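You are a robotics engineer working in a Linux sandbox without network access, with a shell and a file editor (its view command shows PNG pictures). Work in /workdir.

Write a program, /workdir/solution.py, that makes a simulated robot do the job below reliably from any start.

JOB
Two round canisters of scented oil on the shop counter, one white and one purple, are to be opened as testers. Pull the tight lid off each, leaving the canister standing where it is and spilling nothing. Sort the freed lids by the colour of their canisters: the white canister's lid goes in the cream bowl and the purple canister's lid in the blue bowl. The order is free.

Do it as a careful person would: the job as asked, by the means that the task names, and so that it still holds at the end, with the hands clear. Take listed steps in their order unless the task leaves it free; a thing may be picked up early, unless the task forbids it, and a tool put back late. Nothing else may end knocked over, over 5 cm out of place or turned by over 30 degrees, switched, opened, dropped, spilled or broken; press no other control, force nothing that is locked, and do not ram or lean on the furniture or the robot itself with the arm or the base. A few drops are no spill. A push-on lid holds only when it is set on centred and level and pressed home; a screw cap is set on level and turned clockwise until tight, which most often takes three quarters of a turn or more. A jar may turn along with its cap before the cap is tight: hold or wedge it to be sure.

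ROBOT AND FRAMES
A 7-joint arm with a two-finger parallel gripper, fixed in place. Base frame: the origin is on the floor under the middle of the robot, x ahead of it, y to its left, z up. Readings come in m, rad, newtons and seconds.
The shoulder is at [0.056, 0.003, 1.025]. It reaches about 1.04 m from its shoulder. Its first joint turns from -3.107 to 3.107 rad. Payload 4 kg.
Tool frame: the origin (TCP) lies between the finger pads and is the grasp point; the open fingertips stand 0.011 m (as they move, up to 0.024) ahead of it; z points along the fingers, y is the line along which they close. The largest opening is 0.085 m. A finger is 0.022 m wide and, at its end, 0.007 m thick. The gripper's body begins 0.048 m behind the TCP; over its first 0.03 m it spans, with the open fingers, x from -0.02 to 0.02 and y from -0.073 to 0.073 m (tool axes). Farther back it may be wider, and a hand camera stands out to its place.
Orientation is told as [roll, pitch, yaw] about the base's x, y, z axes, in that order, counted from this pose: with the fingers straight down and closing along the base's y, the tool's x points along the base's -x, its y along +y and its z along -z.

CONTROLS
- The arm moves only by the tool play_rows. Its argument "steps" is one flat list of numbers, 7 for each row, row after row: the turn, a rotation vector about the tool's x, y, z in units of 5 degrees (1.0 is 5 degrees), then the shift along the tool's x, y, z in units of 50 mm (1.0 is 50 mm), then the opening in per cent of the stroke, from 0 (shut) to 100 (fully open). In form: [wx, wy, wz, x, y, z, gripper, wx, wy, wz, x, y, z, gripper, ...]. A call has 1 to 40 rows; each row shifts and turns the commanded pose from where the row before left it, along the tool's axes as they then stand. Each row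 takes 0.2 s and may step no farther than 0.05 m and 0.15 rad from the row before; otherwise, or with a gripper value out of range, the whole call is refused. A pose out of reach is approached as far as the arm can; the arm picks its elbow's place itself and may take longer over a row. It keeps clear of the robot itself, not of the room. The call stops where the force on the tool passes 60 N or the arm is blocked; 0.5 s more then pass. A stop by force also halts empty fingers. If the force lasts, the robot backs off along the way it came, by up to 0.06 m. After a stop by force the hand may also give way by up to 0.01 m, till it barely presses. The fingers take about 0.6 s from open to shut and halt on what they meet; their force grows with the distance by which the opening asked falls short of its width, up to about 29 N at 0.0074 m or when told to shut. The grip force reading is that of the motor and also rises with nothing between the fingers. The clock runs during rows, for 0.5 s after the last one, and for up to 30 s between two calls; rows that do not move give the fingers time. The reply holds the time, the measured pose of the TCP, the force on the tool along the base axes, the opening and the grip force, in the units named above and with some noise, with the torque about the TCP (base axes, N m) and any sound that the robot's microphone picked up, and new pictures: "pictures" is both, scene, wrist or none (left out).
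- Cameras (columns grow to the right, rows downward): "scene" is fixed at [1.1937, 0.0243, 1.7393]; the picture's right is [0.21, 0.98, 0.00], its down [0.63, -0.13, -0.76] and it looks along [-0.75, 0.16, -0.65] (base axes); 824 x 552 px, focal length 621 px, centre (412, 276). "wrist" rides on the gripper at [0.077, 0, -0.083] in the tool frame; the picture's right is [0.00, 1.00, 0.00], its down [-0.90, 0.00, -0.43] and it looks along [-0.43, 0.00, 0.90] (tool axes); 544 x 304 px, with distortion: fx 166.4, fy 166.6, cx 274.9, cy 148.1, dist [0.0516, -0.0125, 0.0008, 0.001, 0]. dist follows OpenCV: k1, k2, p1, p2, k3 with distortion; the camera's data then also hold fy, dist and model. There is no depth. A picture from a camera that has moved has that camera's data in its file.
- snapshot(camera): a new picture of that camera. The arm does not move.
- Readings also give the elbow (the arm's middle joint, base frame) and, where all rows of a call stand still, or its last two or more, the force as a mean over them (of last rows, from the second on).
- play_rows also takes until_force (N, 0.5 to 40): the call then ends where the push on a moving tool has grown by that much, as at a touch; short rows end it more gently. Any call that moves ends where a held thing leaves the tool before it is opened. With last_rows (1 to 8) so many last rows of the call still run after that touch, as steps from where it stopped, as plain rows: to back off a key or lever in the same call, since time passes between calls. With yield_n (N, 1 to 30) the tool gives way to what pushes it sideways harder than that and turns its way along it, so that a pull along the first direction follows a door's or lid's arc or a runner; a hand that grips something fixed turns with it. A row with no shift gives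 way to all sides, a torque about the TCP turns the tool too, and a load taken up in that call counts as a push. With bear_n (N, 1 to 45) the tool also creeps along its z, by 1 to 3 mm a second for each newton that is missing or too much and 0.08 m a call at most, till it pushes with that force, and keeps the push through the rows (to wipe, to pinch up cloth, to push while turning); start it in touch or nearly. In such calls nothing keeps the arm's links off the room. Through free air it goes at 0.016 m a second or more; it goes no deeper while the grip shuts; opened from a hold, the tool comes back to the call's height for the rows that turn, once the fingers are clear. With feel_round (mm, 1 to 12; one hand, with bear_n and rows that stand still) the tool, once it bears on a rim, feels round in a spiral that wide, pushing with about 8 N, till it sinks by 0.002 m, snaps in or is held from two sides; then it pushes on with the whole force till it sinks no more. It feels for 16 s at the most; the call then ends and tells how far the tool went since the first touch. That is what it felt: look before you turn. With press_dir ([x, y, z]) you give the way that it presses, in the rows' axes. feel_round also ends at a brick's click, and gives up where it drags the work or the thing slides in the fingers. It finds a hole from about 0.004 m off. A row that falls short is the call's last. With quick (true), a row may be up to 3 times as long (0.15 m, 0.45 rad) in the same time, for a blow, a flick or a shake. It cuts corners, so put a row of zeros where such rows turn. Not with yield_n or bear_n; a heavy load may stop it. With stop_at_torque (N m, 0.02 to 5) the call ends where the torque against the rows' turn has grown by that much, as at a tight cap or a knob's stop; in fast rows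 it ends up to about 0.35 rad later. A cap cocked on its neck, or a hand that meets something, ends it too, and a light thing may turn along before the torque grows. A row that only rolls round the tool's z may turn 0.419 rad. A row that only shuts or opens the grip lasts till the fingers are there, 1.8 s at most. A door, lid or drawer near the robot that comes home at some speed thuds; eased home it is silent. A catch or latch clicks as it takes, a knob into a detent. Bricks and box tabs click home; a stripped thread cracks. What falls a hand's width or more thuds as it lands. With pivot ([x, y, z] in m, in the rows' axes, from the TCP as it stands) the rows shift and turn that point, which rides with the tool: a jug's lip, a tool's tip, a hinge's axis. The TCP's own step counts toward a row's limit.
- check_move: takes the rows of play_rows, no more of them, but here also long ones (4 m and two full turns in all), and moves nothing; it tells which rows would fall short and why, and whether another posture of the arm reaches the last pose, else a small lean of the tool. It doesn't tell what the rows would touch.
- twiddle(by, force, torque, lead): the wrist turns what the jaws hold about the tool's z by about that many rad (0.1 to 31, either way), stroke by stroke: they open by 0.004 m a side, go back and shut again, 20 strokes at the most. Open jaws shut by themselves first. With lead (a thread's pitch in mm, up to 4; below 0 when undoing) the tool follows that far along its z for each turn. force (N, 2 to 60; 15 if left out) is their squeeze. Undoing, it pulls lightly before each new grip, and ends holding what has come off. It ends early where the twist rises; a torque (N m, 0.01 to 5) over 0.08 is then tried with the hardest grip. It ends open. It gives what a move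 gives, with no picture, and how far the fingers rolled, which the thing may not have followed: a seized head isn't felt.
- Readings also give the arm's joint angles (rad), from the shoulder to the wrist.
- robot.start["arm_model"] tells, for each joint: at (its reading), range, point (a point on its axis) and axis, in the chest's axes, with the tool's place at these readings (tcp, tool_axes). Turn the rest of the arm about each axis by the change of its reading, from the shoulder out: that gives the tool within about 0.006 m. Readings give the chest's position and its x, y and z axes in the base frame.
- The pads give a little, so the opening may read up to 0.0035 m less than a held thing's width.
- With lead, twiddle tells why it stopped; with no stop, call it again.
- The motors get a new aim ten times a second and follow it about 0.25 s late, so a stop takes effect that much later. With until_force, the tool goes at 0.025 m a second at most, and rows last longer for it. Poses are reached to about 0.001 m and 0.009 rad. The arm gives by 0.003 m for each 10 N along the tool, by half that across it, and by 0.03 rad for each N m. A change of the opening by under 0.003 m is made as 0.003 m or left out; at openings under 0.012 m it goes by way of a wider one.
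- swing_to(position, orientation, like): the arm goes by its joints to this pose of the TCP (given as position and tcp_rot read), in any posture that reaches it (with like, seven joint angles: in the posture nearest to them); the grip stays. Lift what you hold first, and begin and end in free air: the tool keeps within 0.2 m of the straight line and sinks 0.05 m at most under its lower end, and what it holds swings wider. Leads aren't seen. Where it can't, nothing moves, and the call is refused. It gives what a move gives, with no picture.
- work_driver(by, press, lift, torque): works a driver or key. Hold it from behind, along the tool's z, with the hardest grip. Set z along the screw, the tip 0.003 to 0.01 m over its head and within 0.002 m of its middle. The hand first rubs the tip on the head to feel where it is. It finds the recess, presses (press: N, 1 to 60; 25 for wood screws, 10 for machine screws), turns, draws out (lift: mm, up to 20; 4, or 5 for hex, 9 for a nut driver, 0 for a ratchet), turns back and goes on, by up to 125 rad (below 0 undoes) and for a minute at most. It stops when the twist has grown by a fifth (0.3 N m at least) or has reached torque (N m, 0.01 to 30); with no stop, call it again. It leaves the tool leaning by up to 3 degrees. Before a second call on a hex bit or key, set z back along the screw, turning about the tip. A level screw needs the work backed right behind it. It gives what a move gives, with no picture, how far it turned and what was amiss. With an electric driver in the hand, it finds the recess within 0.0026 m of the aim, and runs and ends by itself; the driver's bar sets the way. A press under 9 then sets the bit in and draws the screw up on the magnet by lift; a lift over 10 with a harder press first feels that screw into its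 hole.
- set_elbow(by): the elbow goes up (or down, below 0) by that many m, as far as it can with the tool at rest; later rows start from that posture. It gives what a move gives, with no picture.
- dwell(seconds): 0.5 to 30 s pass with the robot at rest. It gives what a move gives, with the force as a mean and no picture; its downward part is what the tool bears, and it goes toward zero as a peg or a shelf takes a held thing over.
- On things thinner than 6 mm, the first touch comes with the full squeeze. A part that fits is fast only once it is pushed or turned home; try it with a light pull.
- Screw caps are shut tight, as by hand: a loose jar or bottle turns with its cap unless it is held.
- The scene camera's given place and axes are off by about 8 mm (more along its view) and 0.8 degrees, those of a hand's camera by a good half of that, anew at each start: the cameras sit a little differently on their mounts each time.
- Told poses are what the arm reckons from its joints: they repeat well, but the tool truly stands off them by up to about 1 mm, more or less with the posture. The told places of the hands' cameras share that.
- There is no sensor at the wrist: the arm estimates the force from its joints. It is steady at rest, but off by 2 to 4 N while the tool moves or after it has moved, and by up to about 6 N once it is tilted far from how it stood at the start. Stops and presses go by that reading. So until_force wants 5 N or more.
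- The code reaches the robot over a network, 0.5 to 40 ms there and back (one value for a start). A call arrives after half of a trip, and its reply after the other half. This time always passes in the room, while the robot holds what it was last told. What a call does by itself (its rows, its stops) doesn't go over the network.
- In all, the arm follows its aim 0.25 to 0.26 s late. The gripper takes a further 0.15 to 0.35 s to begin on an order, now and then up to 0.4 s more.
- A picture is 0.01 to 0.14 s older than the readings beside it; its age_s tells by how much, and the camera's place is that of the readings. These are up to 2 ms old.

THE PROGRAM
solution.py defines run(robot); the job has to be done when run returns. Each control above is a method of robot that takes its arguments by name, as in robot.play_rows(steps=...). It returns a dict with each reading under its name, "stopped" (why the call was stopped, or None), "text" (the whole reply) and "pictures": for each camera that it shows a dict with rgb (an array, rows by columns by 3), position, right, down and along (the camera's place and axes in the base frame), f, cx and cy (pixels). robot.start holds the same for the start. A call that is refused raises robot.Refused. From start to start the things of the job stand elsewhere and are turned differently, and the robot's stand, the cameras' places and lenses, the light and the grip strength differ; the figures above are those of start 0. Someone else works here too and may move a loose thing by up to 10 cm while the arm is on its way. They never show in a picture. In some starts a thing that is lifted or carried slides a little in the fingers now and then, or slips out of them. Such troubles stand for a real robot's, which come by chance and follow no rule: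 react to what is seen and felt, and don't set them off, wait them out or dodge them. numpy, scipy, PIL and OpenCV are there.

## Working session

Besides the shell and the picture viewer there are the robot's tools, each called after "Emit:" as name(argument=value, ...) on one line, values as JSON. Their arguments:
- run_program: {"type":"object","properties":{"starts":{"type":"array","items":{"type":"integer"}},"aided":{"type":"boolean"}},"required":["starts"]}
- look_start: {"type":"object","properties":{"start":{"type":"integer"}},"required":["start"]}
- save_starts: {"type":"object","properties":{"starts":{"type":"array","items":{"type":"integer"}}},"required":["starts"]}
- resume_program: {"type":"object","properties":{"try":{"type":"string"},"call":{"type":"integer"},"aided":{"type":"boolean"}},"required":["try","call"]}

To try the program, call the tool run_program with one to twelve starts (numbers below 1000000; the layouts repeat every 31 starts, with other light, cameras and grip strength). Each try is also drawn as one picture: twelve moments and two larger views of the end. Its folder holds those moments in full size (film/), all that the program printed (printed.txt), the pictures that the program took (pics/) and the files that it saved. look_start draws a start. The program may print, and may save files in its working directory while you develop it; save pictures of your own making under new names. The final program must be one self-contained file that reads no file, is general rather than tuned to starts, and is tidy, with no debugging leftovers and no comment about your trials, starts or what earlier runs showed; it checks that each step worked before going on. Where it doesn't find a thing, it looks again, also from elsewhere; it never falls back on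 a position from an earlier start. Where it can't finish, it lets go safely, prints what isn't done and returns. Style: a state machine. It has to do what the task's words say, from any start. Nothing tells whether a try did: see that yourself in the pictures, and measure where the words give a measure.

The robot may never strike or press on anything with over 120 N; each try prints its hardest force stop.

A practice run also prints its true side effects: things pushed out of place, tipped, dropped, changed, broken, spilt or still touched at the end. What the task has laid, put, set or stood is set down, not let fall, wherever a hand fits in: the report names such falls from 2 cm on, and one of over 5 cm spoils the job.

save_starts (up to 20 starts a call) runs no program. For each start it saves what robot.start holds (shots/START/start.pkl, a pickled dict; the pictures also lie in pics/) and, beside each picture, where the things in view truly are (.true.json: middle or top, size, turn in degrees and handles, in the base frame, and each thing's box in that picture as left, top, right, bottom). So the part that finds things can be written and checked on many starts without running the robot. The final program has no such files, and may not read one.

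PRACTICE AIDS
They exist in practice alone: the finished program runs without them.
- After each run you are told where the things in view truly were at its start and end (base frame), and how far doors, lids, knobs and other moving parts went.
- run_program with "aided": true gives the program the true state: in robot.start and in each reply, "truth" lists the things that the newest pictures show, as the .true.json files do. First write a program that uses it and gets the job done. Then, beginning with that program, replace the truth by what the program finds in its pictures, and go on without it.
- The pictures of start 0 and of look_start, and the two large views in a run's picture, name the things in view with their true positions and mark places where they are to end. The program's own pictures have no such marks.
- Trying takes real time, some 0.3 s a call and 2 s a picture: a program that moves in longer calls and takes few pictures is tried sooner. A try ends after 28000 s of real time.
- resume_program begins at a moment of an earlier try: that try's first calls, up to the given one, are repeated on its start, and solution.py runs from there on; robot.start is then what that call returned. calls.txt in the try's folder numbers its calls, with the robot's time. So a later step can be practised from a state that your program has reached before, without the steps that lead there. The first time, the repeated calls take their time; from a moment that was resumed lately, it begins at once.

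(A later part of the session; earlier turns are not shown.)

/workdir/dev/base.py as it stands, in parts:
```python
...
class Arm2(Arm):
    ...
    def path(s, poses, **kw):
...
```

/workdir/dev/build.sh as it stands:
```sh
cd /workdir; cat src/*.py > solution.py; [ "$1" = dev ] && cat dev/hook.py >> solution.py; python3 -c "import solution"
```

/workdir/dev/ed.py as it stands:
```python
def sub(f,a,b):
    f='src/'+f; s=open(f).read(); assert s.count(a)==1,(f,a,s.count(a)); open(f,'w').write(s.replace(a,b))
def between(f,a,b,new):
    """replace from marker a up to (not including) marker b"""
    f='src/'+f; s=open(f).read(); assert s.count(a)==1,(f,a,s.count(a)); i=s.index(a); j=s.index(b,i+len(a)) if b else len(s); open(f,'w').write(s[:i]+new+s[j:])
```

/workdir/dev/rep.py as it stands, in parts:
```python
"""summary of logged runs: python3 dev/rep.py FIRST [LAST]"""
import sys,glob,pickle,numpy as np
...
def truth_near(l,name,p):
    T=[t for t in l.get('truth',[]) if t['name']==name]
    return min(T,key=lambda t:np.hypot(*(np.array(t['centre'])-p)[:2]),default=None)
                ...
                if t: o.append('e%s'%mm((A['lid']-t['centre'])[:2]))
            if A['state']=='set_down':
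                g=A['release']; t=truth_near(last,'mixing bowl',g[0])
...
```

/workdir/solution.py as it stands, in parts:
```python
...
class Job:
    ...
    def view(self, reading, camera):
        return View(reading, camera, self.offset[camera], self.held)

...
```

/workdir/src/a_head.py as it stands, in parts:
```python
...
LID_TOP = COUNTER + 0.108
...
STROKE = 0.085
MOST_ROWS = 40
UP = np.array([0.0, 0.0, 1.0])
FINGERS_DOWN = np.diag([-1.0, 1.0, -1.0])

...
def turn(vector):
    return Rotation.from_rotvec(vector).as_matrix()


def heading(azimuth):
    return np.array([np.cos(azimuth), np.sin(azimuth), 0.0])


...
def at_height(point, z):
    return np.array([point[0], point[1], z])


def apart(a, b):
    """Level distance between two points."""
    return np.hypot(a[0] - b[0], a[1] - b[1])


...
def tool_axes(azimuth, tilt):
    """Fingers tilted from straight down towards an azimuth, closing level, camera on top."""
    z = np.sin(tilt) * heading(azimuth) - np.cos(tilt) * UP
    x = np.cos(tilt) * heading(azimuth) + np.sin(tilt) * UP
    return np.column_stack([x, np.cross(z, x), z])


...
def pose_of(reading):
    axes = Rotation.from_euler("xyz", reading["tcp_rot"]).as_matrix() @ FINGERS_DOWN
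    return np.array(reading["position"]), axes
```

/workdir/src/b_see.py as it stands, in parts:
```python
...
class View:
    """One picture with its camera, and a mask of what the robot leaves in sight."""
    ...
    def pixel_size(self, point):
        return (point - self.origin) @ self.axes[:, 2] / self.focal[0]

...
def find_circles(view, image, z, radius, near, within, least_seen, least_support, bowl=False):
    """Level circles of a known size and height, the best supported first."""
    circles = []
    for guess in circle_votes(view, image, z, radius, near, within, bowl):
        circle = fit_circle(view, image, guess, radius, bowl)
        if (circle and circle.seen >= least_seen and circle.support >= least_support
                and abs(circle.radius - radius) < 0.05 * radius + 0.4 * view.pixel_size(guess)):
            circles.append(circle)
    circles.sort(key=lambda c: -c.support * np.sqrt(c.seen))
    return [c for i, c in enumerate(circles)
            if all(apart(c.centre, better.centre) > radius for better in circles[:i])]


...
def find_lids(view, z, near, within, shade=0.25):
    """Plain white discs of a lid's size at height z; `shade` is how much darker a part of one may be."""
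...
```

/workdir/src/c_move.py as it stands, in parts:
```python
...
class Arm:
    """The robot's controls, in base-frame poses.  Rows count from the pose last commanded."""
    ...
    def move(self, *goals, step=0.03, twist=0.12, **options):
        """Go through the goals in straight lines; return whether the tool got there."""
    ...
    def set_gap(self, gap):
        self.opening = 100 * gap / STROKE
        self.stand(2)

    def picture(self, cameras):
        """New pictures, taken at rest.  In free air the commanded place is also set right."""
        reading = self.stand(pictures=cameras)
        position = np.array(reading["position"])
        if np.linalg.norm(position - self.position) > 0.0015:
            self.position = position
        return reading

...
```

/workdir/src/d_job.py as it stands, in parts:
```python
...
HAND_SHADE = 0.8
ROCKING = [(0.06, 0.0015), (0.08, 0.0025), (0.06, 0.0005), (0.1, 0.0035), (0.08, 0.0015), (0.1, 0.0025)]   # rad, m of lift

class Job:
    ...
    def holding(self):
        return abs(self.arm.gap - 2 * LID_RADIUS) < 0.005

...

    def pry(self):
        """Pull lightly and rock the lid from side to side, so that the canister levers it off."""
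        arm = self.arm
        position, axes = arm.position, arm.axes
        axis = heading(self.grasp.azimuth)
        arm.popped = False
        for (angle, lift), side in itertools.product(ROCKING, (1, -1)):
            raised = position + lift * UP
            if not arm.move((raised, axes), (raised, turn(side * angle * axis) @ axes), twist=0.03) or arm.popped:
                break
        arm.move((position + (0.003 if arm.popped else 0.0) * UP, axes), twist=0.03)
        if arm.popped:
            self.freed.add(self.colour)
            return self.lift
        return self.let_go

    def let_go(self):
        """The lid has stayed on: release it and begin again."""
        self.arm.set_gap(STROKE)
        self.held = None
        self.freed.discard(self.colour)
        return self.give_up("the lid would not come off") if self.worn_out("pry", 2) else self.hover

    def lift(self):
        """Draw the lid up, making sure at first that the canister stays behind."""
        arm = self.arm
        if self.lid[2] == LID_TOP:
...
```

View /workdir/pics/z.png

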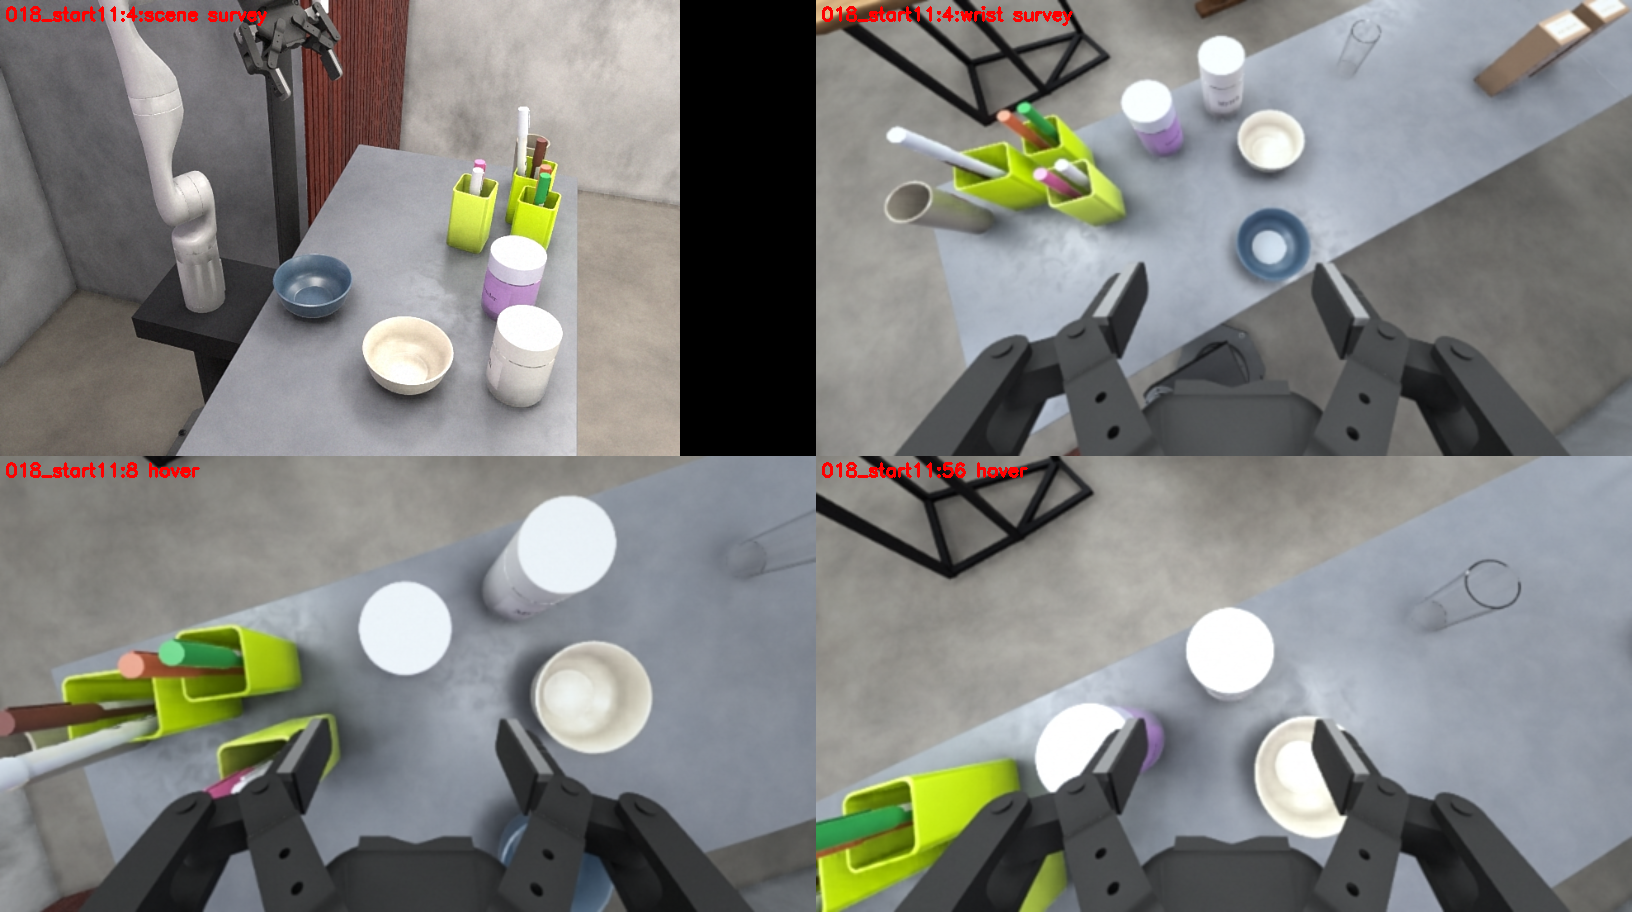

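```bash
cd /workdir && python3 - <<'E'
import sys; sys.path.insert(0,'dev')
from ed import *
sub('b_see.py','''        if (circle and circle.seen >= least_seen and circle.support >= least_support
                and abs(circle.radius - radius) < 0.05 * radius + 0.4 * view.pixel_size(guess)):''','''        slack = radius * (0.035 + CAMERA_DOUBT / np.linalg.norm(guess - view.origin)) + 0.3 * view.pixel_size(guess)
        if (circle and circle.seen >= least_seen and circle.support >= least_support
                and abs(circle.radius - radius) < slack):''')
sub('a_head.py','MOST_ROWS = 40\n','MOST_ROWS = 40\nCAMERA_DOUBT = 0.02    # how far a camera may stand from its told place\n')
E
sh dev/build.sh dev
cat > dev/pry.py <<'E'
import sys,glob,pickle,numpy as np
sys.path.insert(0,'.')
from solution import *
for d in sys.argv[1:]:
  L=pickle.load(open(glob.glob('runs/'+d)[0]+'/log.pkl','rb'))
  for i,l in enumerate(L):
    if l['state']=='grip':
        p0,R0=pose_of(l); F0=np.array(l['ft_force']); M0=np.array(l['moment']); h=R0[:,0]+R0[:,2]; h[2]=0; h/=np.linalg.norm(h); s=np.cross(UP,h)
        print('\n',d,l['n'],'tilt%d'%np.degrees(np.arccos(-R0[2,2])),'ff',l['finger_force'],'z0 %.4f'%p0[2],end=': ')
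    if l['state']=='pry':
        p,R=pose_of(l); F=l['ft_force']-F0; M=l['moment']-M0
        print('[%+.3f z%.1f s%.1f Fz%.1f M%.2f%s]'%(Rotation.from_matrix(R@R0.T).as_rotvec()@h,1000*(p-p0)[2],1000*(p-p0)@s,F[2],M@h,' POP' if l.get('heard') else ''),end='')
E
python3 dev/pry.py 018_start12 018_start10 018_start34; grep -n . runs/018_start12/calls.txt | sed -n 44,54p
```

```text
 018_start12 20 tilt32 ff 18.4 z0 1.1894: [+0.055 z1.7 s-0.8 Fz0.3 M-0.14][-0.053 z2.1 s0.1 Fz1.5 M0.06 POP][+0.003 z2.4 s-0.7 Fz0.6 M0.05]
 018_start12 44 tilt37 ff 18.3 z0 1.1900: [+0.049 z1.5 s-1.1 Fz-1.6 M-0.04][-0.045 z1.6 s0.3 Fz1.0 M0.52][+0.071 z1.7 s-1.9 Fz-0.8 M-0.02][-0.065 z2.1 s-0.0 Fz-0.9 M0.51][+0.050 z1.2 s-3.3 Fz0.7 M-0.14][-0.037 z1.1 s0.2 Fz1.6 M0.70][+0.095 z2.3 s-0.6 Fz-1.5 M0.18][-0.090 z2.6 s-1.2 Fz-1.6 M0.44][+0.069 z1.9 s-1.9 Fz0.5 M-0.12][-0.064 z2.1 s0.5 Fz1.7 M0.73][+0.091 z2.4 s-1.2 Fz1.4 M0.17][-0.086 z2.6 s-1.6 Fz0.3 M0.54][+0.002 z0.0 s-2.3 Fz0.8 M0.31]
 018_start12 66 tilt34 ff 18.3 z0 1.1891: [+0.059 z2.5 s0.2 Fz-3.4 M-0.12][-0.055 z1.7 s0.9 Fz-3.4 M-0.17][+0.080 z2.9 s0.4 Fz-3.4 M-0.02][-0.076 z3.1 s-0.1 Fz-4.0 M-0.22][+0.061 z2.1 s0.6 Fz-2.9 M-0.21][-0.055 z1.9 s0.6 Fz-3.3 M-0.13][+0.101 z3.6 s0.8 Fz-3.2 M-0.27][-0.098 z3.6 s0.5 Fz-4.0 M-0.31][+0.077 z2.5 s-0.5 Fz-1.9 M-0.22][-0.076 z2.2 s0.2 Fz-3.1 M-0.12][+0.099 z3.2 s0.4 Fz-4.1 M-0.17][-0.095 z3.0 s1.2 Fz-3.4 M-0.03][+0.002 z0.7 s0.6 Fz-5.4 M-0.12]
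 018_start12 88 tilt34 ff 18.1 z0 1.1899: [+0.053 z1.8 s0.0 Fz0.1 M-0.19][-0.052 z2.6 s-0.2 Fz2.3 M-0.06 POP][-0.003 z2.6 s0.3 Fz0.0 M-0.24]
 018_start10 20 tilt22 ff 16.8 z0 1.1893: [+0.046 z1.5 s-0.3 Fz-1.8 M-0.13][-0.054 z1.6 s1.3 Fz0.3 M0.28][+0.072 z2.1 s0.6 Fz-4.0 M-0.09][-0.078 z2.5 s1.5 Fz-1.0 M0.26][+0.047 z1.4 s0.4 Fz0.1 M-0.37][-0.050 z1.6 s2.5 Fz1.8 M0.58][+0.094 z2.6 s-0.2 Fz-4.7 M0.11][-0.101 z4.2 s0.9 Fz-1.4 M-0.05 POP][-0.006 z2.8 s0.4 Fz-1.6 M-0.06]
 018_start10 50 tilt22 ff 16.8 z0 1.1901: [+0.058 z2.2 s1.7 Fz0.0 M0.19 POP][+0.006 z2.4 s0.7 Fz-3.6 M0.18]
 018_start34 20 tilt28 ff 17.9 z0 1.1887: [+0.053 z1.7 s-0.7 Fz1.8 M-0.21][-0.044 z1.5 s1.5 Fz0.4 M0.43][+0.070 z2.3 s-0.2 Fz-0.6 M-0.39][-0.075 z3.1 s-0.6 Fz1.3 M-0.16 POP][+0.004 z2.6 s0.3 Fz0.6 M-0.17]
 018_start34 46 tilt39 ff 16.5 z0 1.1887: [+0.068 z2.3 s0.4 Fz1.5 M0.07 POP][+0.002 z2.5 s0.1 Fz-0.6 M0.20]44:44 65.1 s play_rows
45:45 66.5 s play_rows
46:46 67.2 s play_rows
47:47 68.2 s play_rows
48:48 69.5 s play_rows
49:49 70.2 s play_rows
50:50 71.6 s play_rows
51:51 72.7 s play_rows
52:52 75.0 s play_rows
53:53 76.8 s play_rows
54:54 78.5 s play_rows
```

```bash
cd /workdir && python3 - <<'E'
import pickle
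L=pickle.load(open('runs/018_start12/log.pkl','rb')); l=L[43]; print(l['time_s'],l['off'],l['position'],l['after'][0]['grasp'])
E
grep -n " 7[01]\.[0-9] s" runs/018_start12/calls.txt
cat > dev/lab.py <<'E'
class Lab:
    """pop / re-seat cycles on one canister"""
    def __init__(s, robot, off):
        s.a = Arm(robot); s.off = np.array(off); p = s.a.pose; s.az, s.tilt = p.azimuth, p.tilt; s.lid = at_height(p.position, LID_TOP)
        s.h = heading(s.az); s.s = np.cross(UP, s.h); s.R = tool_axes(s.az, s.tilt)
    def grip(s, gap=0.071, over=0.002):
        a = s.a
        a.move((s.lid + 0.03 * UP, s.R)); a.set_gap(STROKE)
        v = View(a.picture('wrist'), 'wrist', s.off)
        c = find_lids(v, LID_TOP, s.lid, 0.03, 0.8)
        if c: s.lid = c[0].centre
        s.p = s.lid + over * UP
        a.move((s.lid + 0.02 * UP, s.R), (s.p, s.R), step=0.008); a.set_gap(gap); a.popped = False
    def pose(s, lift=0, ang=0, side=0, pitch=0, yaw=0, fwd=0):
        return (s.p + lift / 1000 * UP + side / 1000 * s.s + fwd / 1000 * s.h, turn(ang * s.h + pitch * s.s + yaw * UP) @ s.R)
    def seat(s):
        a = s.a
        a.move(s.pose(2), twist=0.03); a.move(s.pose(0)); a.set_gap(STROKE)
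        if not a.popped: return 'on'
        a.move((s.lid + 0.04 * UP, s.R)); a.set_gap(0.02)
        ahead = -0.023 * np.sin(s.tilt) * s.h * 0.55
        a.move((s.lid + 0.032 * UP + ahead, s.R))
        a.move((s.lid - 0.015 * UP + ahead, s.R), step=0.005, until_force=28)
        r = a.reading; out = (r.get('heard'), r['ft_force'][2])
        a.move((s.lid + 0.04 * UP, s.R))
        return out
E
cat > dev/e10.py <<'E'
def run(robot):
    x = Lab(robot, OFF); a = x.a
    for k in range(4):
        x.grip()
        for n in range(1, 13):
            sg = 1 if n % 2 else -1
            a.move(x.pose(1.5), x.pose(1.5, sg * 0.06), twist=0.06)
            if a.popped: break
        print(n, a.popped, x.seat(), x.lid)
E
```

```text
70.2 {'wrist': array([-0.00417234, -0.00236663, -0.00030386]), 'scene': array([0.00499554, 0.0047135 , 0.        ])} [0.7554, 0.2734, 1.1896] (array([0.75623917, 0.27253083, 1.189     ]), np.float64(0.36249672148317685), np.float64(0.6457718232379023))
49:49 70.2 s play_rows
50:50 71.6 s play_rows
```

```bash
cd /workdir && cat > dev/lab.sh <<'E'
cd /workdir; (cat src/a_head.py src/b_see.py src/c_move.py dev/lab.py; echo "OFF=$2"; cat dev/$1) > solution.py
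E
sh dev/lab.sh e10.py "[-0.00417,-0.00237,-0.0003]"
```

```text
(no output)
```

Emit:
resume_program(try="018_start12", call=49)

```text
start 12: the program ran to its end; ended at 159 s after 68 calls; force stops 0; side effects: none; picture: runs/019_start12/film.png
truly, at the start (base frame, m): lidded canister middle [0.775, 0.083, 1.128], turned 130.0 degrees; canister lid middle [0.775, 0.083, 1.173], turned 130.0 degrees; mixing bowl middle [0.578, -0.07, 1.104], turned 90.0 degrees; lidded canister middle [0.757, 0.272, 1.128], turned -134.0 degrees; canister lid middle [0.757, 0.272, 1.173], turned -134.0 degrees; mixing bowl middle [0.537, 0.257, 1.104], turned 136.0 degrees; kraft gift box middle [0.55, -0.2, 1.135], turned 90.0 degrees; small glass middle [0.72, -0.116, 1.119], turned 90.0 degrees; marker cap middle [0.671, 0.423, 1.206], turned 90.0 degrees; pen pot middle [0.67, 0.437, 1.135], turned 80.0 degrees; kraft gift box middle [0.55, -0.3, 1.135], turned 90.0 degrees; marker pen middle [0.67, 0.449, 1.151], turned 90.0 degrees; marker cap middle [0.671, 0.449, 1.206], turned 90.0 degrees; marker pen middle [0.77, 0.438, 1.151], turned 90.0 degrees
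truly, at the end (base frame, m): lidded canister middle [0.775, 0.083, 1.128], turned 130.0 degrees; canister lid middle [0.578, -0.07, 1.107], turned 116.0 degrees; mixing bowl middle [0.578, -0.07, 1.104], turned 90.0 degrees; lidded canister middle [0.756, 0.274, 1.128], turned -133.0 degrees; canister lid middle [0.756, 0.274, 1.173], turned -132.0 degrees; mixing bowl middle [0.537, 0.257, 1.104], turned 136.0 degrees; marker cap middle [0.771, 0.438, 1.206], turned 90.0 degrees; marker pen middle [0.77, 0.438, 1.151], turned 90.0 degrees; marker cap middle [0.671, 0.423, 1.206], turned 90.0 degrees; marker pen middle [0.67, 0.423, 1.151], turned 90.0 degrees; pen pot middle [0.77, 0.452, 1.129], turned 80.0 degrees; marker cap middle [0.771, 0.464, 1.206], turned 90.0 degrees; pen pot middle [0.67, 0.437, 1.135], turned 80.0 degrees; marker pen middle [0.67, 0.449, 1.151], turned 90.0 degrees; marker pen middle [0.736, 0.526, 1.183], turned 90.0 degrees; marker cap middle [0.725, 0.525, 1.27], turned 90.0 degrees
1 True ('snap', -0.2) [0.75631149 0.27274801 1.187     ]
1 True ('snap', -0.2) [0.75667185 0.27297547 1.187     ]
12 False on [0.75653509 0.27423211 1.187     ]
12 False on [0.75610705 0.27383864 1.187     ]
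```

```bash
cd /workdir && cat > dev/e11.py <<'E'
import pickle
def run(robot):
    x = Lab(robot, OFF); a = x.a; rng = np.random.default_rng(1); out = []
    try:
      for k in range(220):
        c = lambda *v: v[rng.integers(len(v))]
        P = dict(lift=c(-2, -.5, .5, 1.5, 2.5, 4), amp=c(.05, .075, .11), twist=c(.02, .05, .149), gap=c(.071, .066), pitch=c(0, 0, .06, -.06), side=c(-4, 0, 0, 4), yaw=c(0, 0, .15), sg=c(1, -1))
        x.grip(P['gap']); P['r'] = [{q: a.reading[q] for q in ('position', 'tcp_rot', 'ft_force', 'moment', 'finger_force')}]; P['p'] = x.p
        for n in range(1, 4):
            sg = P['sg'] * (1 if n % 2 else -1)
            a.move(*([x.pose(P['lift'])] if n == 1 else []), x.pose(P['lift'], sg * P['amp'], sg * P['side'], P['pitch'], sg * P['yaw']), twist=P['twist'])
            P['r'].append({q: a.reading[q] for q in ('position', 'tcp_rot', 'ft_force', 'moment', 'finger_force')})
            if a.popped: break
        P['n'] = n if a.popped else 0
        P['seat'] = x.seat(); P['late'] = a.popped and not P['n']; out.append(P)
        if P['seat'] != 'on' and P['seat'][0] != 'snap': print('no snap', k, P['seat'])
        if sum(o['seat'] != 'on' and o['seat'][0] != 'snap' for o in out[-3:]) == 3 or not a.reading['finger_gap']: break
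    finally: pickle.dump(out, open('out.pkl', 'wb')); print(len(out), x.lid)
E
sh dev/lab.sh e11.py "[-0.00417,-0.00237,-0.0003]"
```

```text
(no output)
```

Emit:
resume_program(try="018_start12", call=49)

```text
start 12: the program ran to its end; ended at 3438 s after 2501 calls; force stops 0; side effects: canister b was pushed out of place; picture: runs/020_start12/film.png
truly, at the start (base frame, m): lidded canister middle [0.775, 0.083, 1.128], turned 130.0 degrees; canister lid middle [0.775, 0.083, 1.173], turned 130.0 degrees; mixing bowl middle [0.578, -0.07, 1.104], turned 90.0 degrees; lidded canister middle [0.757, 0.272, 1.128], turned -134.0 degrees; canister lid middle [0.757, 0.272, 1.173], turned -134.0 degrees; mixing bowl middle [0.537, 0.257, 1.104], turned 136.0 degrees; kraft gift box middle [0.55, -0.2, 1.135], turned 90.0 degrees; small glass middle [0.72, -0.116, 1.119], turned 90.0 degrees; marker cap middle [0.671, 0.423, 1.206], turned 90.0 degrees; pen pot middle [0.67, 0.437, 1.135], turned 80.0 degrees; kraft gift box middle [0.55, -0.3, 1.135], turned 90.0 degrees; marker pen middle [0.67, 0.449, 1.151], turned 90.0 degrees; marker cap middle [0.671, 0.449, 1.206], turned 90.0 degrees; marker pen middle [0.77, 0.438, 1.151], turned 90.0 degrees
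truly, at the end (base frame, m): lidded canister middle [0.775, 0.083, 1.128], turned 130.0 degrees; canister lid middle [0.578, -0.07, 1.107], turned 116.0 degrees; mixing bowl middle [0.578, -0.07, 1.104], turned 90.0 degrees; lidded canister middle [0.707, 0.411, 1.128], turned -130.0 degrees; canister lid middle [0.707, 0.411, 1.173], turned -132.0 degrees; mixing bowl middle [0.537, 0.257, 1.104], turned 136.0 degrees; marker cap middle [0.647, 0.415, 1.198], turned 49.0 degrees; marker cap middle [0.771, 0.449, 1.206], turned 78.0 degrees; marker pen middle [0.642, 0.437, 1.148], turned 49.0 degrees; marker pen middle [0.77, 0.449, 1.151], turned 78.0 degrees; marker cap middle [0.776, 0.474, 1.206], turned 78.0 degrees; pen pot middle [0.635, 0.441, 1.135], turned 72.0 degrees; marker pen middle [0.62, 0.429, 1.151], turned 79.0 degrees; marker pen middle [0.776, 0.475, 1.151], turned 78.0 degrees; pen pot middle [0.773, 0.463, 1.129], turned 68.0 degrees; marker pen middle [0.736, 0.525, 1.183], turned 89.0 degrees
no snap 162 (None, -0.7)
no snap 210 (None, -1.4)
no snap 214 (None, -1.1)
220 [0.70636356 0.4125047  1.187     ]
```

```bash
cd /workdir; cat > dev/ana.py <<'E'
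import pickle,sys,numpy as np
O=[]
for d in sys.argv[1:]: O+=pickle.load(open('runs/%s/out.pkl'%d,'rb'))
keys=[k for k in O[0] if k not in('r','p','n','seat','late')]
print(len(O),'popped',np.mean([o['n']>0 for o in O]).round(2),'by n',np.bincount([o['n'] for o in O]),'late',sum(o['late'] for o in O))
for k in keys:
    print(k,*['%s:%d/%d'%(v,sum(o['n']>0 for o in O if o[k]==v),sum(o[k]==v for o in O)) for v in sorted({o[k] for o in O})])
print(''.join(str(o['n']) for o in O))
E
python3 dev/ana.py 020_start12
```

```text
220 popped 0.09 by n [201   8   8   3] late 2
lift -2:0/37 -0.5:1/30 0.5:0/44 1.5:8/44 2.5:5/29 4:5/36
amp 0.05:3/70 0.075:6/75 0.11:10/75
twist 0.02:11/71 0.05:5/72 0.149:3/77
gap 0.066:5/101 0.071:14/119
pitch -0.06:6/64 0:8/105 0.06:5/51
side -4:3/53 0:12/113 4:4/54
yaw 0:12/143 0.15:7/77
sg -1:12/118 1:7/102
0010000000000000030000000001000000300000000000000000000000000000000000000000020000000000000000000000000000000200000000000000000010000000002000200200000001000000001000000000002000000000000000000100200000000020003000100010
```

```bash
cd /workdir
python3 - <<'E'
import pickle,sys,numpy as np
sys.path.insert(0,'.')
from solution import *
O=pickle.load(open('runs/020_start12/out.pkl','rb'))
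for i,o in enumerate(O):
    if o['n'] or o['late']:
        r=o['r']; p0,R0=pose_of(r[0]); h=R0[:,0]+R0[:,2]; h[2]=0; h/=np.linalg.norm(h)
        print(i,*['%s=%s'%(k[:2],o[k]) for k in('lift','amp','twist','gap','pitch','side','yaw','sg','n')],'z0%+.1f'%(1000*(p0-o['p'])[2]),*['[%.3f z%.1f F%.1f]'%(Rotation.from_matrix(pose_of(q)[1]@R0.T).as_rotvec()@h,1000*(q['position']-o['p'])[2],q['ft_force'][2]-r[0]['ft_force'][2]) for q in r[1:]])
for L in (1.5,2.5,4):
    print(L,*['a%s t%s %d/%d'%(a,t,sum(o['n']>0 for o in S),len(S)) for a in(.05,.075,.11) for t in(.02,.05,.149) for S in [[o for o in O if o['lift']==L and o['amp']==a and o['twist']==t]]],sep=' | ')
E
```

```text
2 li=1.5 am=0.075 tw=0.02 ga=0.071 pi=-0.06 si=4 ya=0.15 sg=-1 n=1 z0+0.2 [-0.078 z3.4 F3.2]
17 li=4 am=0.11 tw=0.149 ga=0.066 pi=-0.06 si=-4 ya=0 sg=1 n=3 z0+0.3 [0.110 z3.5 F-2.6] [-0.107 z3.6 F-3.9] [0.108 z4.7 F-0.8]
27 li=2.5 am=0.11 tw=0.02 ga=0.071 pi=0 si=0 ya=0 sg=1 n=1 z0+0.4 [0.110 z4.5 F1.0]
34 li=2.5 am=0.075 tw=0.05 ga=0.066 pi=-0.06 si=0 ya=0 sg=-1 n=3 z0+0.1 [-0.068 z2.9 F-0.4] [0.066 z2.9 F-0.9] [-0.075 z4.0 F1.3]
77 li=4 am=0.11 tw=0.05 ga=0.071 pi=0.06 si=0 ya=0.15 sg=-1 n=2 z0+0.3 [-0.111 z3.4 F-1.7] [0.115 z4.5 F2.1]
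109 li=2.5 am=0.11 tw=0.02 ga=0.071 pi=0 si=-4 ya=0 sg=1 n=2 z0+0.4 [0.110 z3.3 F-0.7] [-0.103 z5.3 F1.0]
128 li=-0.5 am=0.11 tw=0.05 ga=0.071 pi=-0.06 si=0 ya=0 sg=-1 n=1 z0+1.1 [-0.103 z3.1 F2.4]
138 li=1.5 am=0.05 tw=0.05 ga=0.066 pi=0 si=0 ya=0.15 sg=-1 n=2 z0+0.6 [-0.044 z2.0 F-0.8] [0.043 z3.9 F-0.4]
141 li=2.5 am=0.075 tw=0.05 ga=0.071 pi=0.06 si=0 ya=0 sg=-1 n=0 z0+0.5 [-0.056 z2.5 F-0.9] [0.085 z2.8 F-1.0] [-0.054 z2.4 F-0.7]
142 li=1.5 am=0.075 tw=0.02 ga=0.071 pi=0 si=0 ya=0 sg=-1 n=2 z0+0.3 [-0.070 z2.3 F-0.3] [0.067 z2.3 F2.3]
145 li=1.5 am=0.075 tw=0.05 ga=0.071 pi=0 si=4 ya=0.15 sg=-1 n=2 z0+0.6 [-0.063 z2.6 F1.3] [0.078 z3.5 F2.5]
153 li=1.5 am=0.11 tw=0.02 ga=0.066 pi=0 si=4 ya=0 sg=-1 n=1 z0+0.9 [-0.104 z3.5 F4.3]
162 li=4 am=0.11 tw=0.149 ga=0.066 pi=0 si=4 ya=0 sg=1 n=1 z0+1.5 [0.113 z6.0 F-4.3]
174 li=1.5 am=0.075 tw=0.02 ga=0.071 pi=-0.06 si=0 ya=0 sg=-1 n=2 z0+1.2 [-0.065 z3.3 F-1.5] [0.073 z2.6 F-0.3]
184 li=2.5 am=0.075 tw=0.05 ga=0.071 pi=-0.06 si=0 ya=0 sg=-1 n=0 z0+1.8 [-0.066 z3.6 F-2.1] [0.070 z5.5 F-0.1] [-0.065 z3.5 F-2.3]
193 li=2.5 am=0.11 tw=0.02 ga=0.071 pi=0.06 si=-4 ya=0 sg=1 n=1 z0+0.1 [0.110 z4.2 F1.9]
196 li=2.5 am=0.11 tw=0.02 ga=0.071 pi=-0.06 si=0 ya=0.15 sg=-1 n=2 z0+2.0 [-0.105 z4.7 F-0.5] [0.108 z5.2 F-0.8]
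206 li=4 am=0.11 tw=0.02 ga=0.071 pi=0.06 si=0 ya=0 sg=-1 n=2 z0+0.5 [-0.085 z3.2 F-1.2] [0.128 z6.0 F0.9]
210 li=1.5 am=0.05 tw=0.02 ga=0.071 pi=0 si=0 ya=0 sg=1 n=3 z0+0.6 [0.051 z2.0 F-0.6] [-0.041 z2.2 F-0.4] [0.053 z2.7 F2.9]
214 li=4 am=0.075 tw=0.149 ga=0.071 pi=0.06 si=0 ya=0.15 sg=1 n=1 z0+0.2 [0.076 z3.4 F-1.8]
218 li=1.5 am=0.05 tw=0.02 ga=0.071 pi=0.06 si=0 ya=0.15 sg=-1 n=1 z0+0.6 [-0.040 z1.8 F1.5]
1.5 | a0.05 t0.02 2/8 | a0.05 t0.05 1/4 | a0.05 t0.149 0/4 | a0.075 t0.02 3/6 | a0.075 t0.05 1/7 | a0.075 t0.149 0/4 | a0.11 t0.02 1/2 | a0.11 t0.05 0/3 | a0.11 t0.149 0/6
2.5 | a0.05 t0.02 0/2 | a0.05 t0.05 0/3 | a0.05 t0.149 0/2 | a0.075 t0.02 0/0 | a0.075 t0.05 1/6 | a0.075 t0.149 0/2 | a0.11 t0.02 4/6 | a0.11 t0.05 0/3 | a0.11 t0.149 0/5
4 | a0.05 t0.02 0/6 | a0.05 t0.05 0/5 | a0.05 t0.149 0/6 | a0.075 t0.02 0/3 | a0.075 t0.05 0/1 | a0.075 t0.149 1/5 | a0.11 t0.02 1/3 | a0.11 t0.05 1/4 | a0.11 t0.149 2/3
```

```bash
cd /workdir && cat > dev/e12.py <<'E'
import pickle
def run(robot):
    x = Lab(robot, OFF); a = x.a; rng = np.random.default_rng(2); out = []; home = x.lid.copy(); sg = 1
    c = lambda *v: v[rng.integers(len(v))]
    try:
      while len(out) < N:
        x.grip()
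        if apart(x.lid, home) > 0.012:
            a.move(x.pose(4), (home + 0.006 * UP, x.R), (home + 0.002 * UP, x.R), step=0.01); x.lid = home.copy(); a.set_gap(STROKE); continue
        for n in range(6):
            sg = -sg; P = trial(x, a, c, sg)
            P['n'] = int(a.popped); P['late'] = False; P['r'] = {q: a.reading[q] for q in ('position', 'tcp_rot', 'ft_force', 'moment')}; P['p'] = x.p; out.append(P)
            if a.popped: break
        s = x.seat()
        if s != 'on' and s[0] != 'snap': print('no snap', len(out))
    finally: pickle.dump(out, open('out.pkl', 'wb')); print(len(out), x.lid)
E
cat > dev/e13.py <<'E'
N = 130
def trial(x, a, c, sg):
    mode = c('rockA', 'rockB', 'rockS', 'down', 'up'); rows = c(6, 15, 30); P = dict(mode=mode, rows=rows, both=mode + str(rows))
    if mode == 'rockA': A, B = (2, 0, 0), (1.5, .07, 0)
    if mode == 'rockB': A, B = (3, 0.03, 0), (2.5, .12, 0)
    if mode == 'rockS': A, B = (2.5, 0.01, -5), (1, .06, 7)
    if mode == 'down': A, B = (4, .04, -7), (-1, .04, 9)
    if mode == 'up': A, B = (-1.5, .04, -7), (3, .04, 9)
    q = lambda t: x.pose(A[0] + t * (B[0] - A[0]), sg * (A[1] + t * (B[1] - A[1])), sg * (A[2] + t * (B[2] - A[2])))
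    a.move(x.pose(3.5, 0, sg * A[2]), q(0), *[q((k + 1) / rows) for k in range(rows)], twist=0.149)
    return P
E
cat dev/e12.py >> dev/e13.py; sh dev/lab.sh e13.py "[-0.00417,-0.00237,-0.0003]"
```

```text
(no output)
```

Emit:
resume_program(try="018_start12", call=49)

```text
start 12: the program ran to its end; ended at 2042 s after 1206 calls; force stops 0; side effects: none; picture: runs/021_start12/film.png
truly, at the start (base frame, m): lidded canister middle [0.775, 0.083, 1.128], turned 130.0 degrees; canister lid middle [0.775, 0.083, 1.173], turned 130.0 degrees; mixing bowl middle [0.578, -0.07, 1.104], turned 90.0 degrees; lidded canister middle [0.757, 0.272, 1.128], turned -134.0 degrees; canister lid middle [0.757, 0.272, 1.173], turned -134.0 degrees; mixing bowl middle [0.537, 0.257, 1.104], turned 136.0 degrees; kraft gift box middle [0.55, -0.2, 1.135], turned 90.0 degrees; small glass middle [0.72, -0.116, 1.119], turned 90.0 degrees; marker cap middle [0.671, 0.423, 1.206], turned 90.0 degrees; pen pot middle [0.67, 0.437, 1.135], turned 80.0 degrees; kraft gift box middle [0.55, -0.3, 1.135], turned 90.0 degrees; marker pen middle [0.67, 0.449, 1.151], turned 90.0 degrees; marker cap middle [0.671, 0.449, 1.206], turned 90.0 degrees; marker pen middle [0.77, 0.438, 1.151], turned 90.0 degrees
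truly, at the end (base frame, m): lidded canister middle [0.775, 0.083, 1.128], turned 130.0 degrees; canister lid middle [0.578, -0.07, 1.107], turned 116.0 degrees; mixing bowl middle [0.578, -0.07, 1.104], turned 90.0 degrees; lidded canister middle [0.757, 0.281, 1.128], turned -122.0 degrees; canister lid middle [0.757, 0.281, 1.173], turned -131.0 degrees; mixing bowl middle [0.537, 0.257, 1.104], turned 136.0 degrees; marker cap middle [0.771, 0.438, 1.206], turned 90.0 degrees; marker cap middle [0.671, 0.423, 1.206], turned 90.0 degrees; marker pen middle [0.77, 0.438, 1.151], turned 90.0 degrees; marker cap middle [0.771, 0.464, 1.206], turned 90.0 degrees; marker pen middle [0.67, 0.423, 1.151], turned 90.0 degrees; marker cap middle [0.671, 0.449, 1.206], turned 90.0 degrees; pen pot middle [0.77, 0.452, 1.129], turned 80.0 degrees; pen pot middle [0.67, 0.437, 1.135], turned 80.0 degrees; marker pen middle [0.67, 0.449, 1.151], turned 90.0 degrees; marker cap middle [0.725, 0.525, 1.27], turned 90.0 degrees
no snap 10
no snap 20
no snap 22
no snap 23
no snap 25
no snap 42
no snap 47
no snap 56
no snap 58
no snap 67
no snap 88
no snap 89
no snap 91
no snap 94
no snap 96
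no snap 98
no snap 102
no snap 108
no snap 110
no snap 116
no snap 119
no snap 122
no snap 126
130 [0.75708907 0.28085429 1.187     ]
```

```bash
cd /workdir; python3 dev/ana.py 021_start12
```

```text
130 popped 0.62 by n [50 80] late 0
mode down:22/25 rockA:6/20 rockB:11/23 rockS:19/34 up:22/28
rows 6:19/43 15:32/46 30:29/41
both down15:12/13 down30:6/6 down6:4/6 rockA15:1/5 rockA30:3/5 rockA6:2/10 rockB15:5/11 rockB30:2/4 rockB6:4/8 rockS15:8/11 rockS30:7/15 rockS6:4/8 up15:6/6 up30:11/11 up6:5/11
1000010011001111110111111100010000001100110011100011001111000010011111101110111101010001111011111101111011111101001110110100111111
```

```bash
cd /workdir
python3 - <<'E'
import pickle,re
O=pickle.load(open('runs/021_start12/out.pkl','rb'))
idx=[int(x) for x in re.findall(r'no snap (\d+)',open('runs/021_start12/printed.txt').read())]
print([O[i-1]['both'] for i in idx]); print([round(1000*(O[i-1]['r']['position'][2]-O[i-1]['p'][2]),1) for i in idx])
E
cat > dev/e14.py <<'E'
def run(robot):
    x = Lab(robot, OFF); a = x.a; home = x.lid.copy(); note = a._note
    def spy(r):
        if r.get('heard'): print(tag, repr(r['heard']), end='; ')
        return note(r)
    a._note = spy
    for k in range(8):
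        sg = 1 if k % 2 else -1
        tag = 'grip'; x.grip()
        A, B = ((4, .04, -7), (-1, .04, 9)) if k < 4 else ((-1.5, .04, -7), (3, .04, 9))
        q = lambda t: x.pose(A[0] + t * (B[0] - A[0]), sg * (A[1] + t * (B[1] - A[1])), sg * (A[2] + t * (B[2] - A[2])))
        tag = 'sweep'; a.move(x.pose(3.5, 0, sg * A[2]), q(0), *[q((k + 1) / 20) for k in range(20)], twist=0.149)
        tag = 'level'; a.move(x.pose(3), twist=0.03)
        for z in (1, 0, -1, -2, -4):
            tag = 'low%d' % z; a.move(x.pose(z))
        tag = 'seat'; x.seat(); print()
E
sh dev/lab.sh e14.py "[-0.00417,-0.00237,-0.0003]"
```

```text
['rockB15', 'rockA6', 'rockS15', 'down30', 'up6', 'rockS15', 'down15', 'down30', 'rockA30', 'rockB6', 'down30', 'rockS6', 'rockS30', 'rockB6', 'up15', 'down6', 'down6', 'down6', 'up30', 'up30', 'down30', 'rockA6', 'rockS30']
[np.float64(2.7), np.float64(1.9), np.float64(1.4), np.float64(0.8), np.float64(1.5), np.float64(1.0), np.float64(2.4), np.float64(1.6), np.float64(3.5), np.float64(2.6), np.float64(0.4), np.float64(0.7), np.float64(0.8), np.float64(3.5), np.float64(4.2), np.float64(2.4), np.float64(1.8), np.float64(0.5), np.float64(2.7), np.float64(2.7), np.float64(2.0), np.float64(3.5), np.float64(2.7)]
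```

Emit:
resume_program(try="018_start12", call=49)

```text
start 12: the program ran to its end; ended at 282 s after 155 calls; force stops 0; side effects: none; picture: runs/022_start12/film.png
truly, at the start (base frame, m): lidded canister middle [0.775, 0.083, 1.128], turned 130.0 degrees; canister lid middle [0.775, 0.083, 1.173], turned 130.0 degrees; mixing bowl middle [0.578, -0.07, 1.104], turned 90.0 degrees; lidded canister middle [0.757, 0.272, 1.128], turned -134.0 degrees; canister lid middle [0.757, 0.272, 1.173], turned -134.0 degrees; mixing bowl middle [0.537, 0.257, 1.104], turned 136.0 degrees; kraft gift box middle [0.55, -0.2, 1.135], turned 90.0 degrees; small glass middle [0.72, -0.116, 1.119], turned 90.0 degrees; marker cap middle [0.671, 0.423, 1.206], turned 90.0 degrees; pen pot middle [0.67, 0.437, 1.135], turned 80.0 degrees; kraft gift box middle [0.55, -0.3, 1.135], turned 90.0 degrees; marker pen middle [0.67, 0.449, 1.151], turned 90.0 degrees; marker cap middle [0.671, 0.449, 1.206], turned 90.0 degrees; marker pen middle [0.77, 0.438, 1.151], turned 90.0 degrees
truly, at the end (base frame, m): lidded canister middle [0.775, 0.083, 1.128], turned 130.0 degrees; canister lid middle [0.578, -0.07, 1.107], turned 116.0 degrees; mixing bowl middle [0.578, -0.07, 1.104], turned 90.0 degrees; lidded canister middle [0.751, 0.275, 1.128], turned -129.0 degrees; canister lid middle [0.751, 0.275, 1.173], turned -133.0 degrees; mixing bowl middle [0.537, 0.257, 1.104], turned 136.0 degrees; marker cap middle [0.771, 0.438, 1.206], turned 90.0 degrees; marker cap middle [0.671, 0.423, 1.206], turned 90.0 degrees; marker pen middle [0.77, 0.438, 1.151], turned 90.0 degrees; marker pen middle [0.67, 0.423, 1.151], turned 90.0 degrees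; marker cap middle [0.771, 0.464, 1.206], turned 90.0 degrees; marker cap middle [0.671, 0.449, 1.206], turned 90.0 degrees; pen pot middle [0.77, 0.452, 1.129], turned 80.0 degrees; pen pot middle [0.67, 0.437, 1.135], turned 80.0 degrees; marker pen middle [0.67, 0.449, 1.151], turned 90.0 degrees; marker cap middle [0.725, 0.525, 1.27], turned 90.0 degrees
sweep 'pop'; seat 'snap'; 
sweep 'pop'; seat 'snap'; 
sweep 'pop'; seat 'snap'; 
sweep 'pop'; seat 'snap'; 
sweep 'pop'; seat 'snap'; 

sweep 'pop'; seat 'snap'; 
sweep 'pop'; seat 'snap';
```

```bash
cd /workdir && python3 - <<'E'
import sys; sys.path.insert(0,'dev')
from ed import *
between('d_job.py','    def pry(self):','    def let_go(self):','''    def pry(self):
        """Lever the lid off: lean the canister a little and draw its foot slowly over the counter
        while the hand goes from a light press to a light pull, and back, until the lid pops."""
        arm = self.arm
        position, axes = arm.position, arm.axes
        forward = heading(self.grasp.azimuth)

        def leaning(side, shift, lift):
            return position + shift * np.cross(UP, forward) + lift * UP, turn(side * PRY_LEAN * forward) @ axes

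        arm.popped = False
        for side, start, end in PRY_STROKES:
            arm.move(leaning(side, -side * PRY_DRAG, start), step=0.004, twist=0.03)
            if self.holding() and not arm.popped:
                arm.move(leaning(side, side * PRY_DRAG, end), step=PRY_STEP)
            if arm.popped or not self.holding():
                break
        if not self.holding():
            return self.let_go
        arm.move((position + (0.003 if arm.popped else 0.0) * UP, axes), step=0.004, twist=0.03)
        if arm.popped:
            self.freed.add(self.colour)
            return self.lift
        return self.let_go

''')
between('d_job.py','ROCKING = ','\n','''PRY_LEAN, PRY_DRAG, PRY_STEP = 0.04, 0.007, 0.0006
PRY_STROKES = [(1, -0.0015, 0.003), (-1, 0.0035, -0.0015), (1, -0.0015, 0.004),   # side, lift from, lift to
               (-1, -0.002, 0.004), (1, 0.0045, -0.002), (-1, -0.002, 0.005)]''')
s=open('dev/rep.py').read()
s=s.replace("""            if A['state']=='set_down':""","""            if A['state']=='carry' and l.get('truth'):
                t=truth_near(l,'canister lid',np.array(l['position']))
                if t: o.append('inhand%s'%mm(np.array(t['centre'])-l['position']+[0,0,.016])+'t%d'%t['tilt'])
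            if A['state']=='set_down':""")
open('dev/rep.py','w').write(s)
E
sh dev/build.sh dev; python3 dev/rep.py 15 18 | grep -o 'inhand[^t]*t[0-9]*' | tr '\n' ' '
```

```text
inhand[-0.6, 0.4, 5.8]t0 inhand[0.1, -0.1, 7.0]t0 inhand[0.1, -1.2, 6.6]t0 inhand[0.4, -0.6, 6.5]t0 inhand[-1.2, -1.1, 6.2]t0 inhand[-0.5, 0.3, 6.8]t0 inhand[0.8, -0.1, 7.2]t0 inhand[-0.1, 0.2, 5.7]t0 inhand[-1.0, 0.1, 5.4]t0 inhand[-0.6, 0.5, 6.3]t0 inhand[-0.9, -0.7, 6.5]t0 inhand[-0.9, 0.0, 7.5]t0 inhand[-0.3, -0.3, 6.1]t0 inhand[-1.2, -0.3, 5.7]t0 inhand[-0.7, -0.9, 6.7]t0 inhand[-0.4, -0.8, 6.6]t0 inhand[-0.2, -0.7, 6.4]t0 inhand[-0.2, -0.2, 5.9]t0 inhand[-0.5, 0.0, 5.8]t0 inhand[0.2, 0.6, 6.2]t0 inhand[-1.7, -0.8, 7.2]t0 inhand[-1.9, -0.3, 6.9]t1 inhand[0.5, -0.7, 6.4]t0 inhand[-1.9, -0.6, 8.8]t3 inhand[-1.9, -0.8, 9.6]t3 inhand[-2.3, 1.0, -0.5]t0 inhand[-0.2, 0.5, -1.0]t0 inhand[0.8, -0.8, -0.6]t0 inhand[1.4, 0.5, -1.4]t0 inhand[1.1, 0.3, -1.0]t0 inhand[0.4, -0.4, -0.2]t0 inhand[0.6, 0.1, -0.5]t0 inhand[1.2, -0.2, -1.0]t0 inhand[-0.5, 0.2, 0.2]t0 inhand[-1.3, -0.4, 0.4]t0 inhand[-1.3, 0.2, -1.2]t0 inhand[-1.6, -0.3, -0.4]t0 inhand[-0.5, -0.2, -0.3]t0 inhand[-0.4, 0.2, 0.2]t0 inhand[-0.4, -0.1, 0.1]t0 
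```

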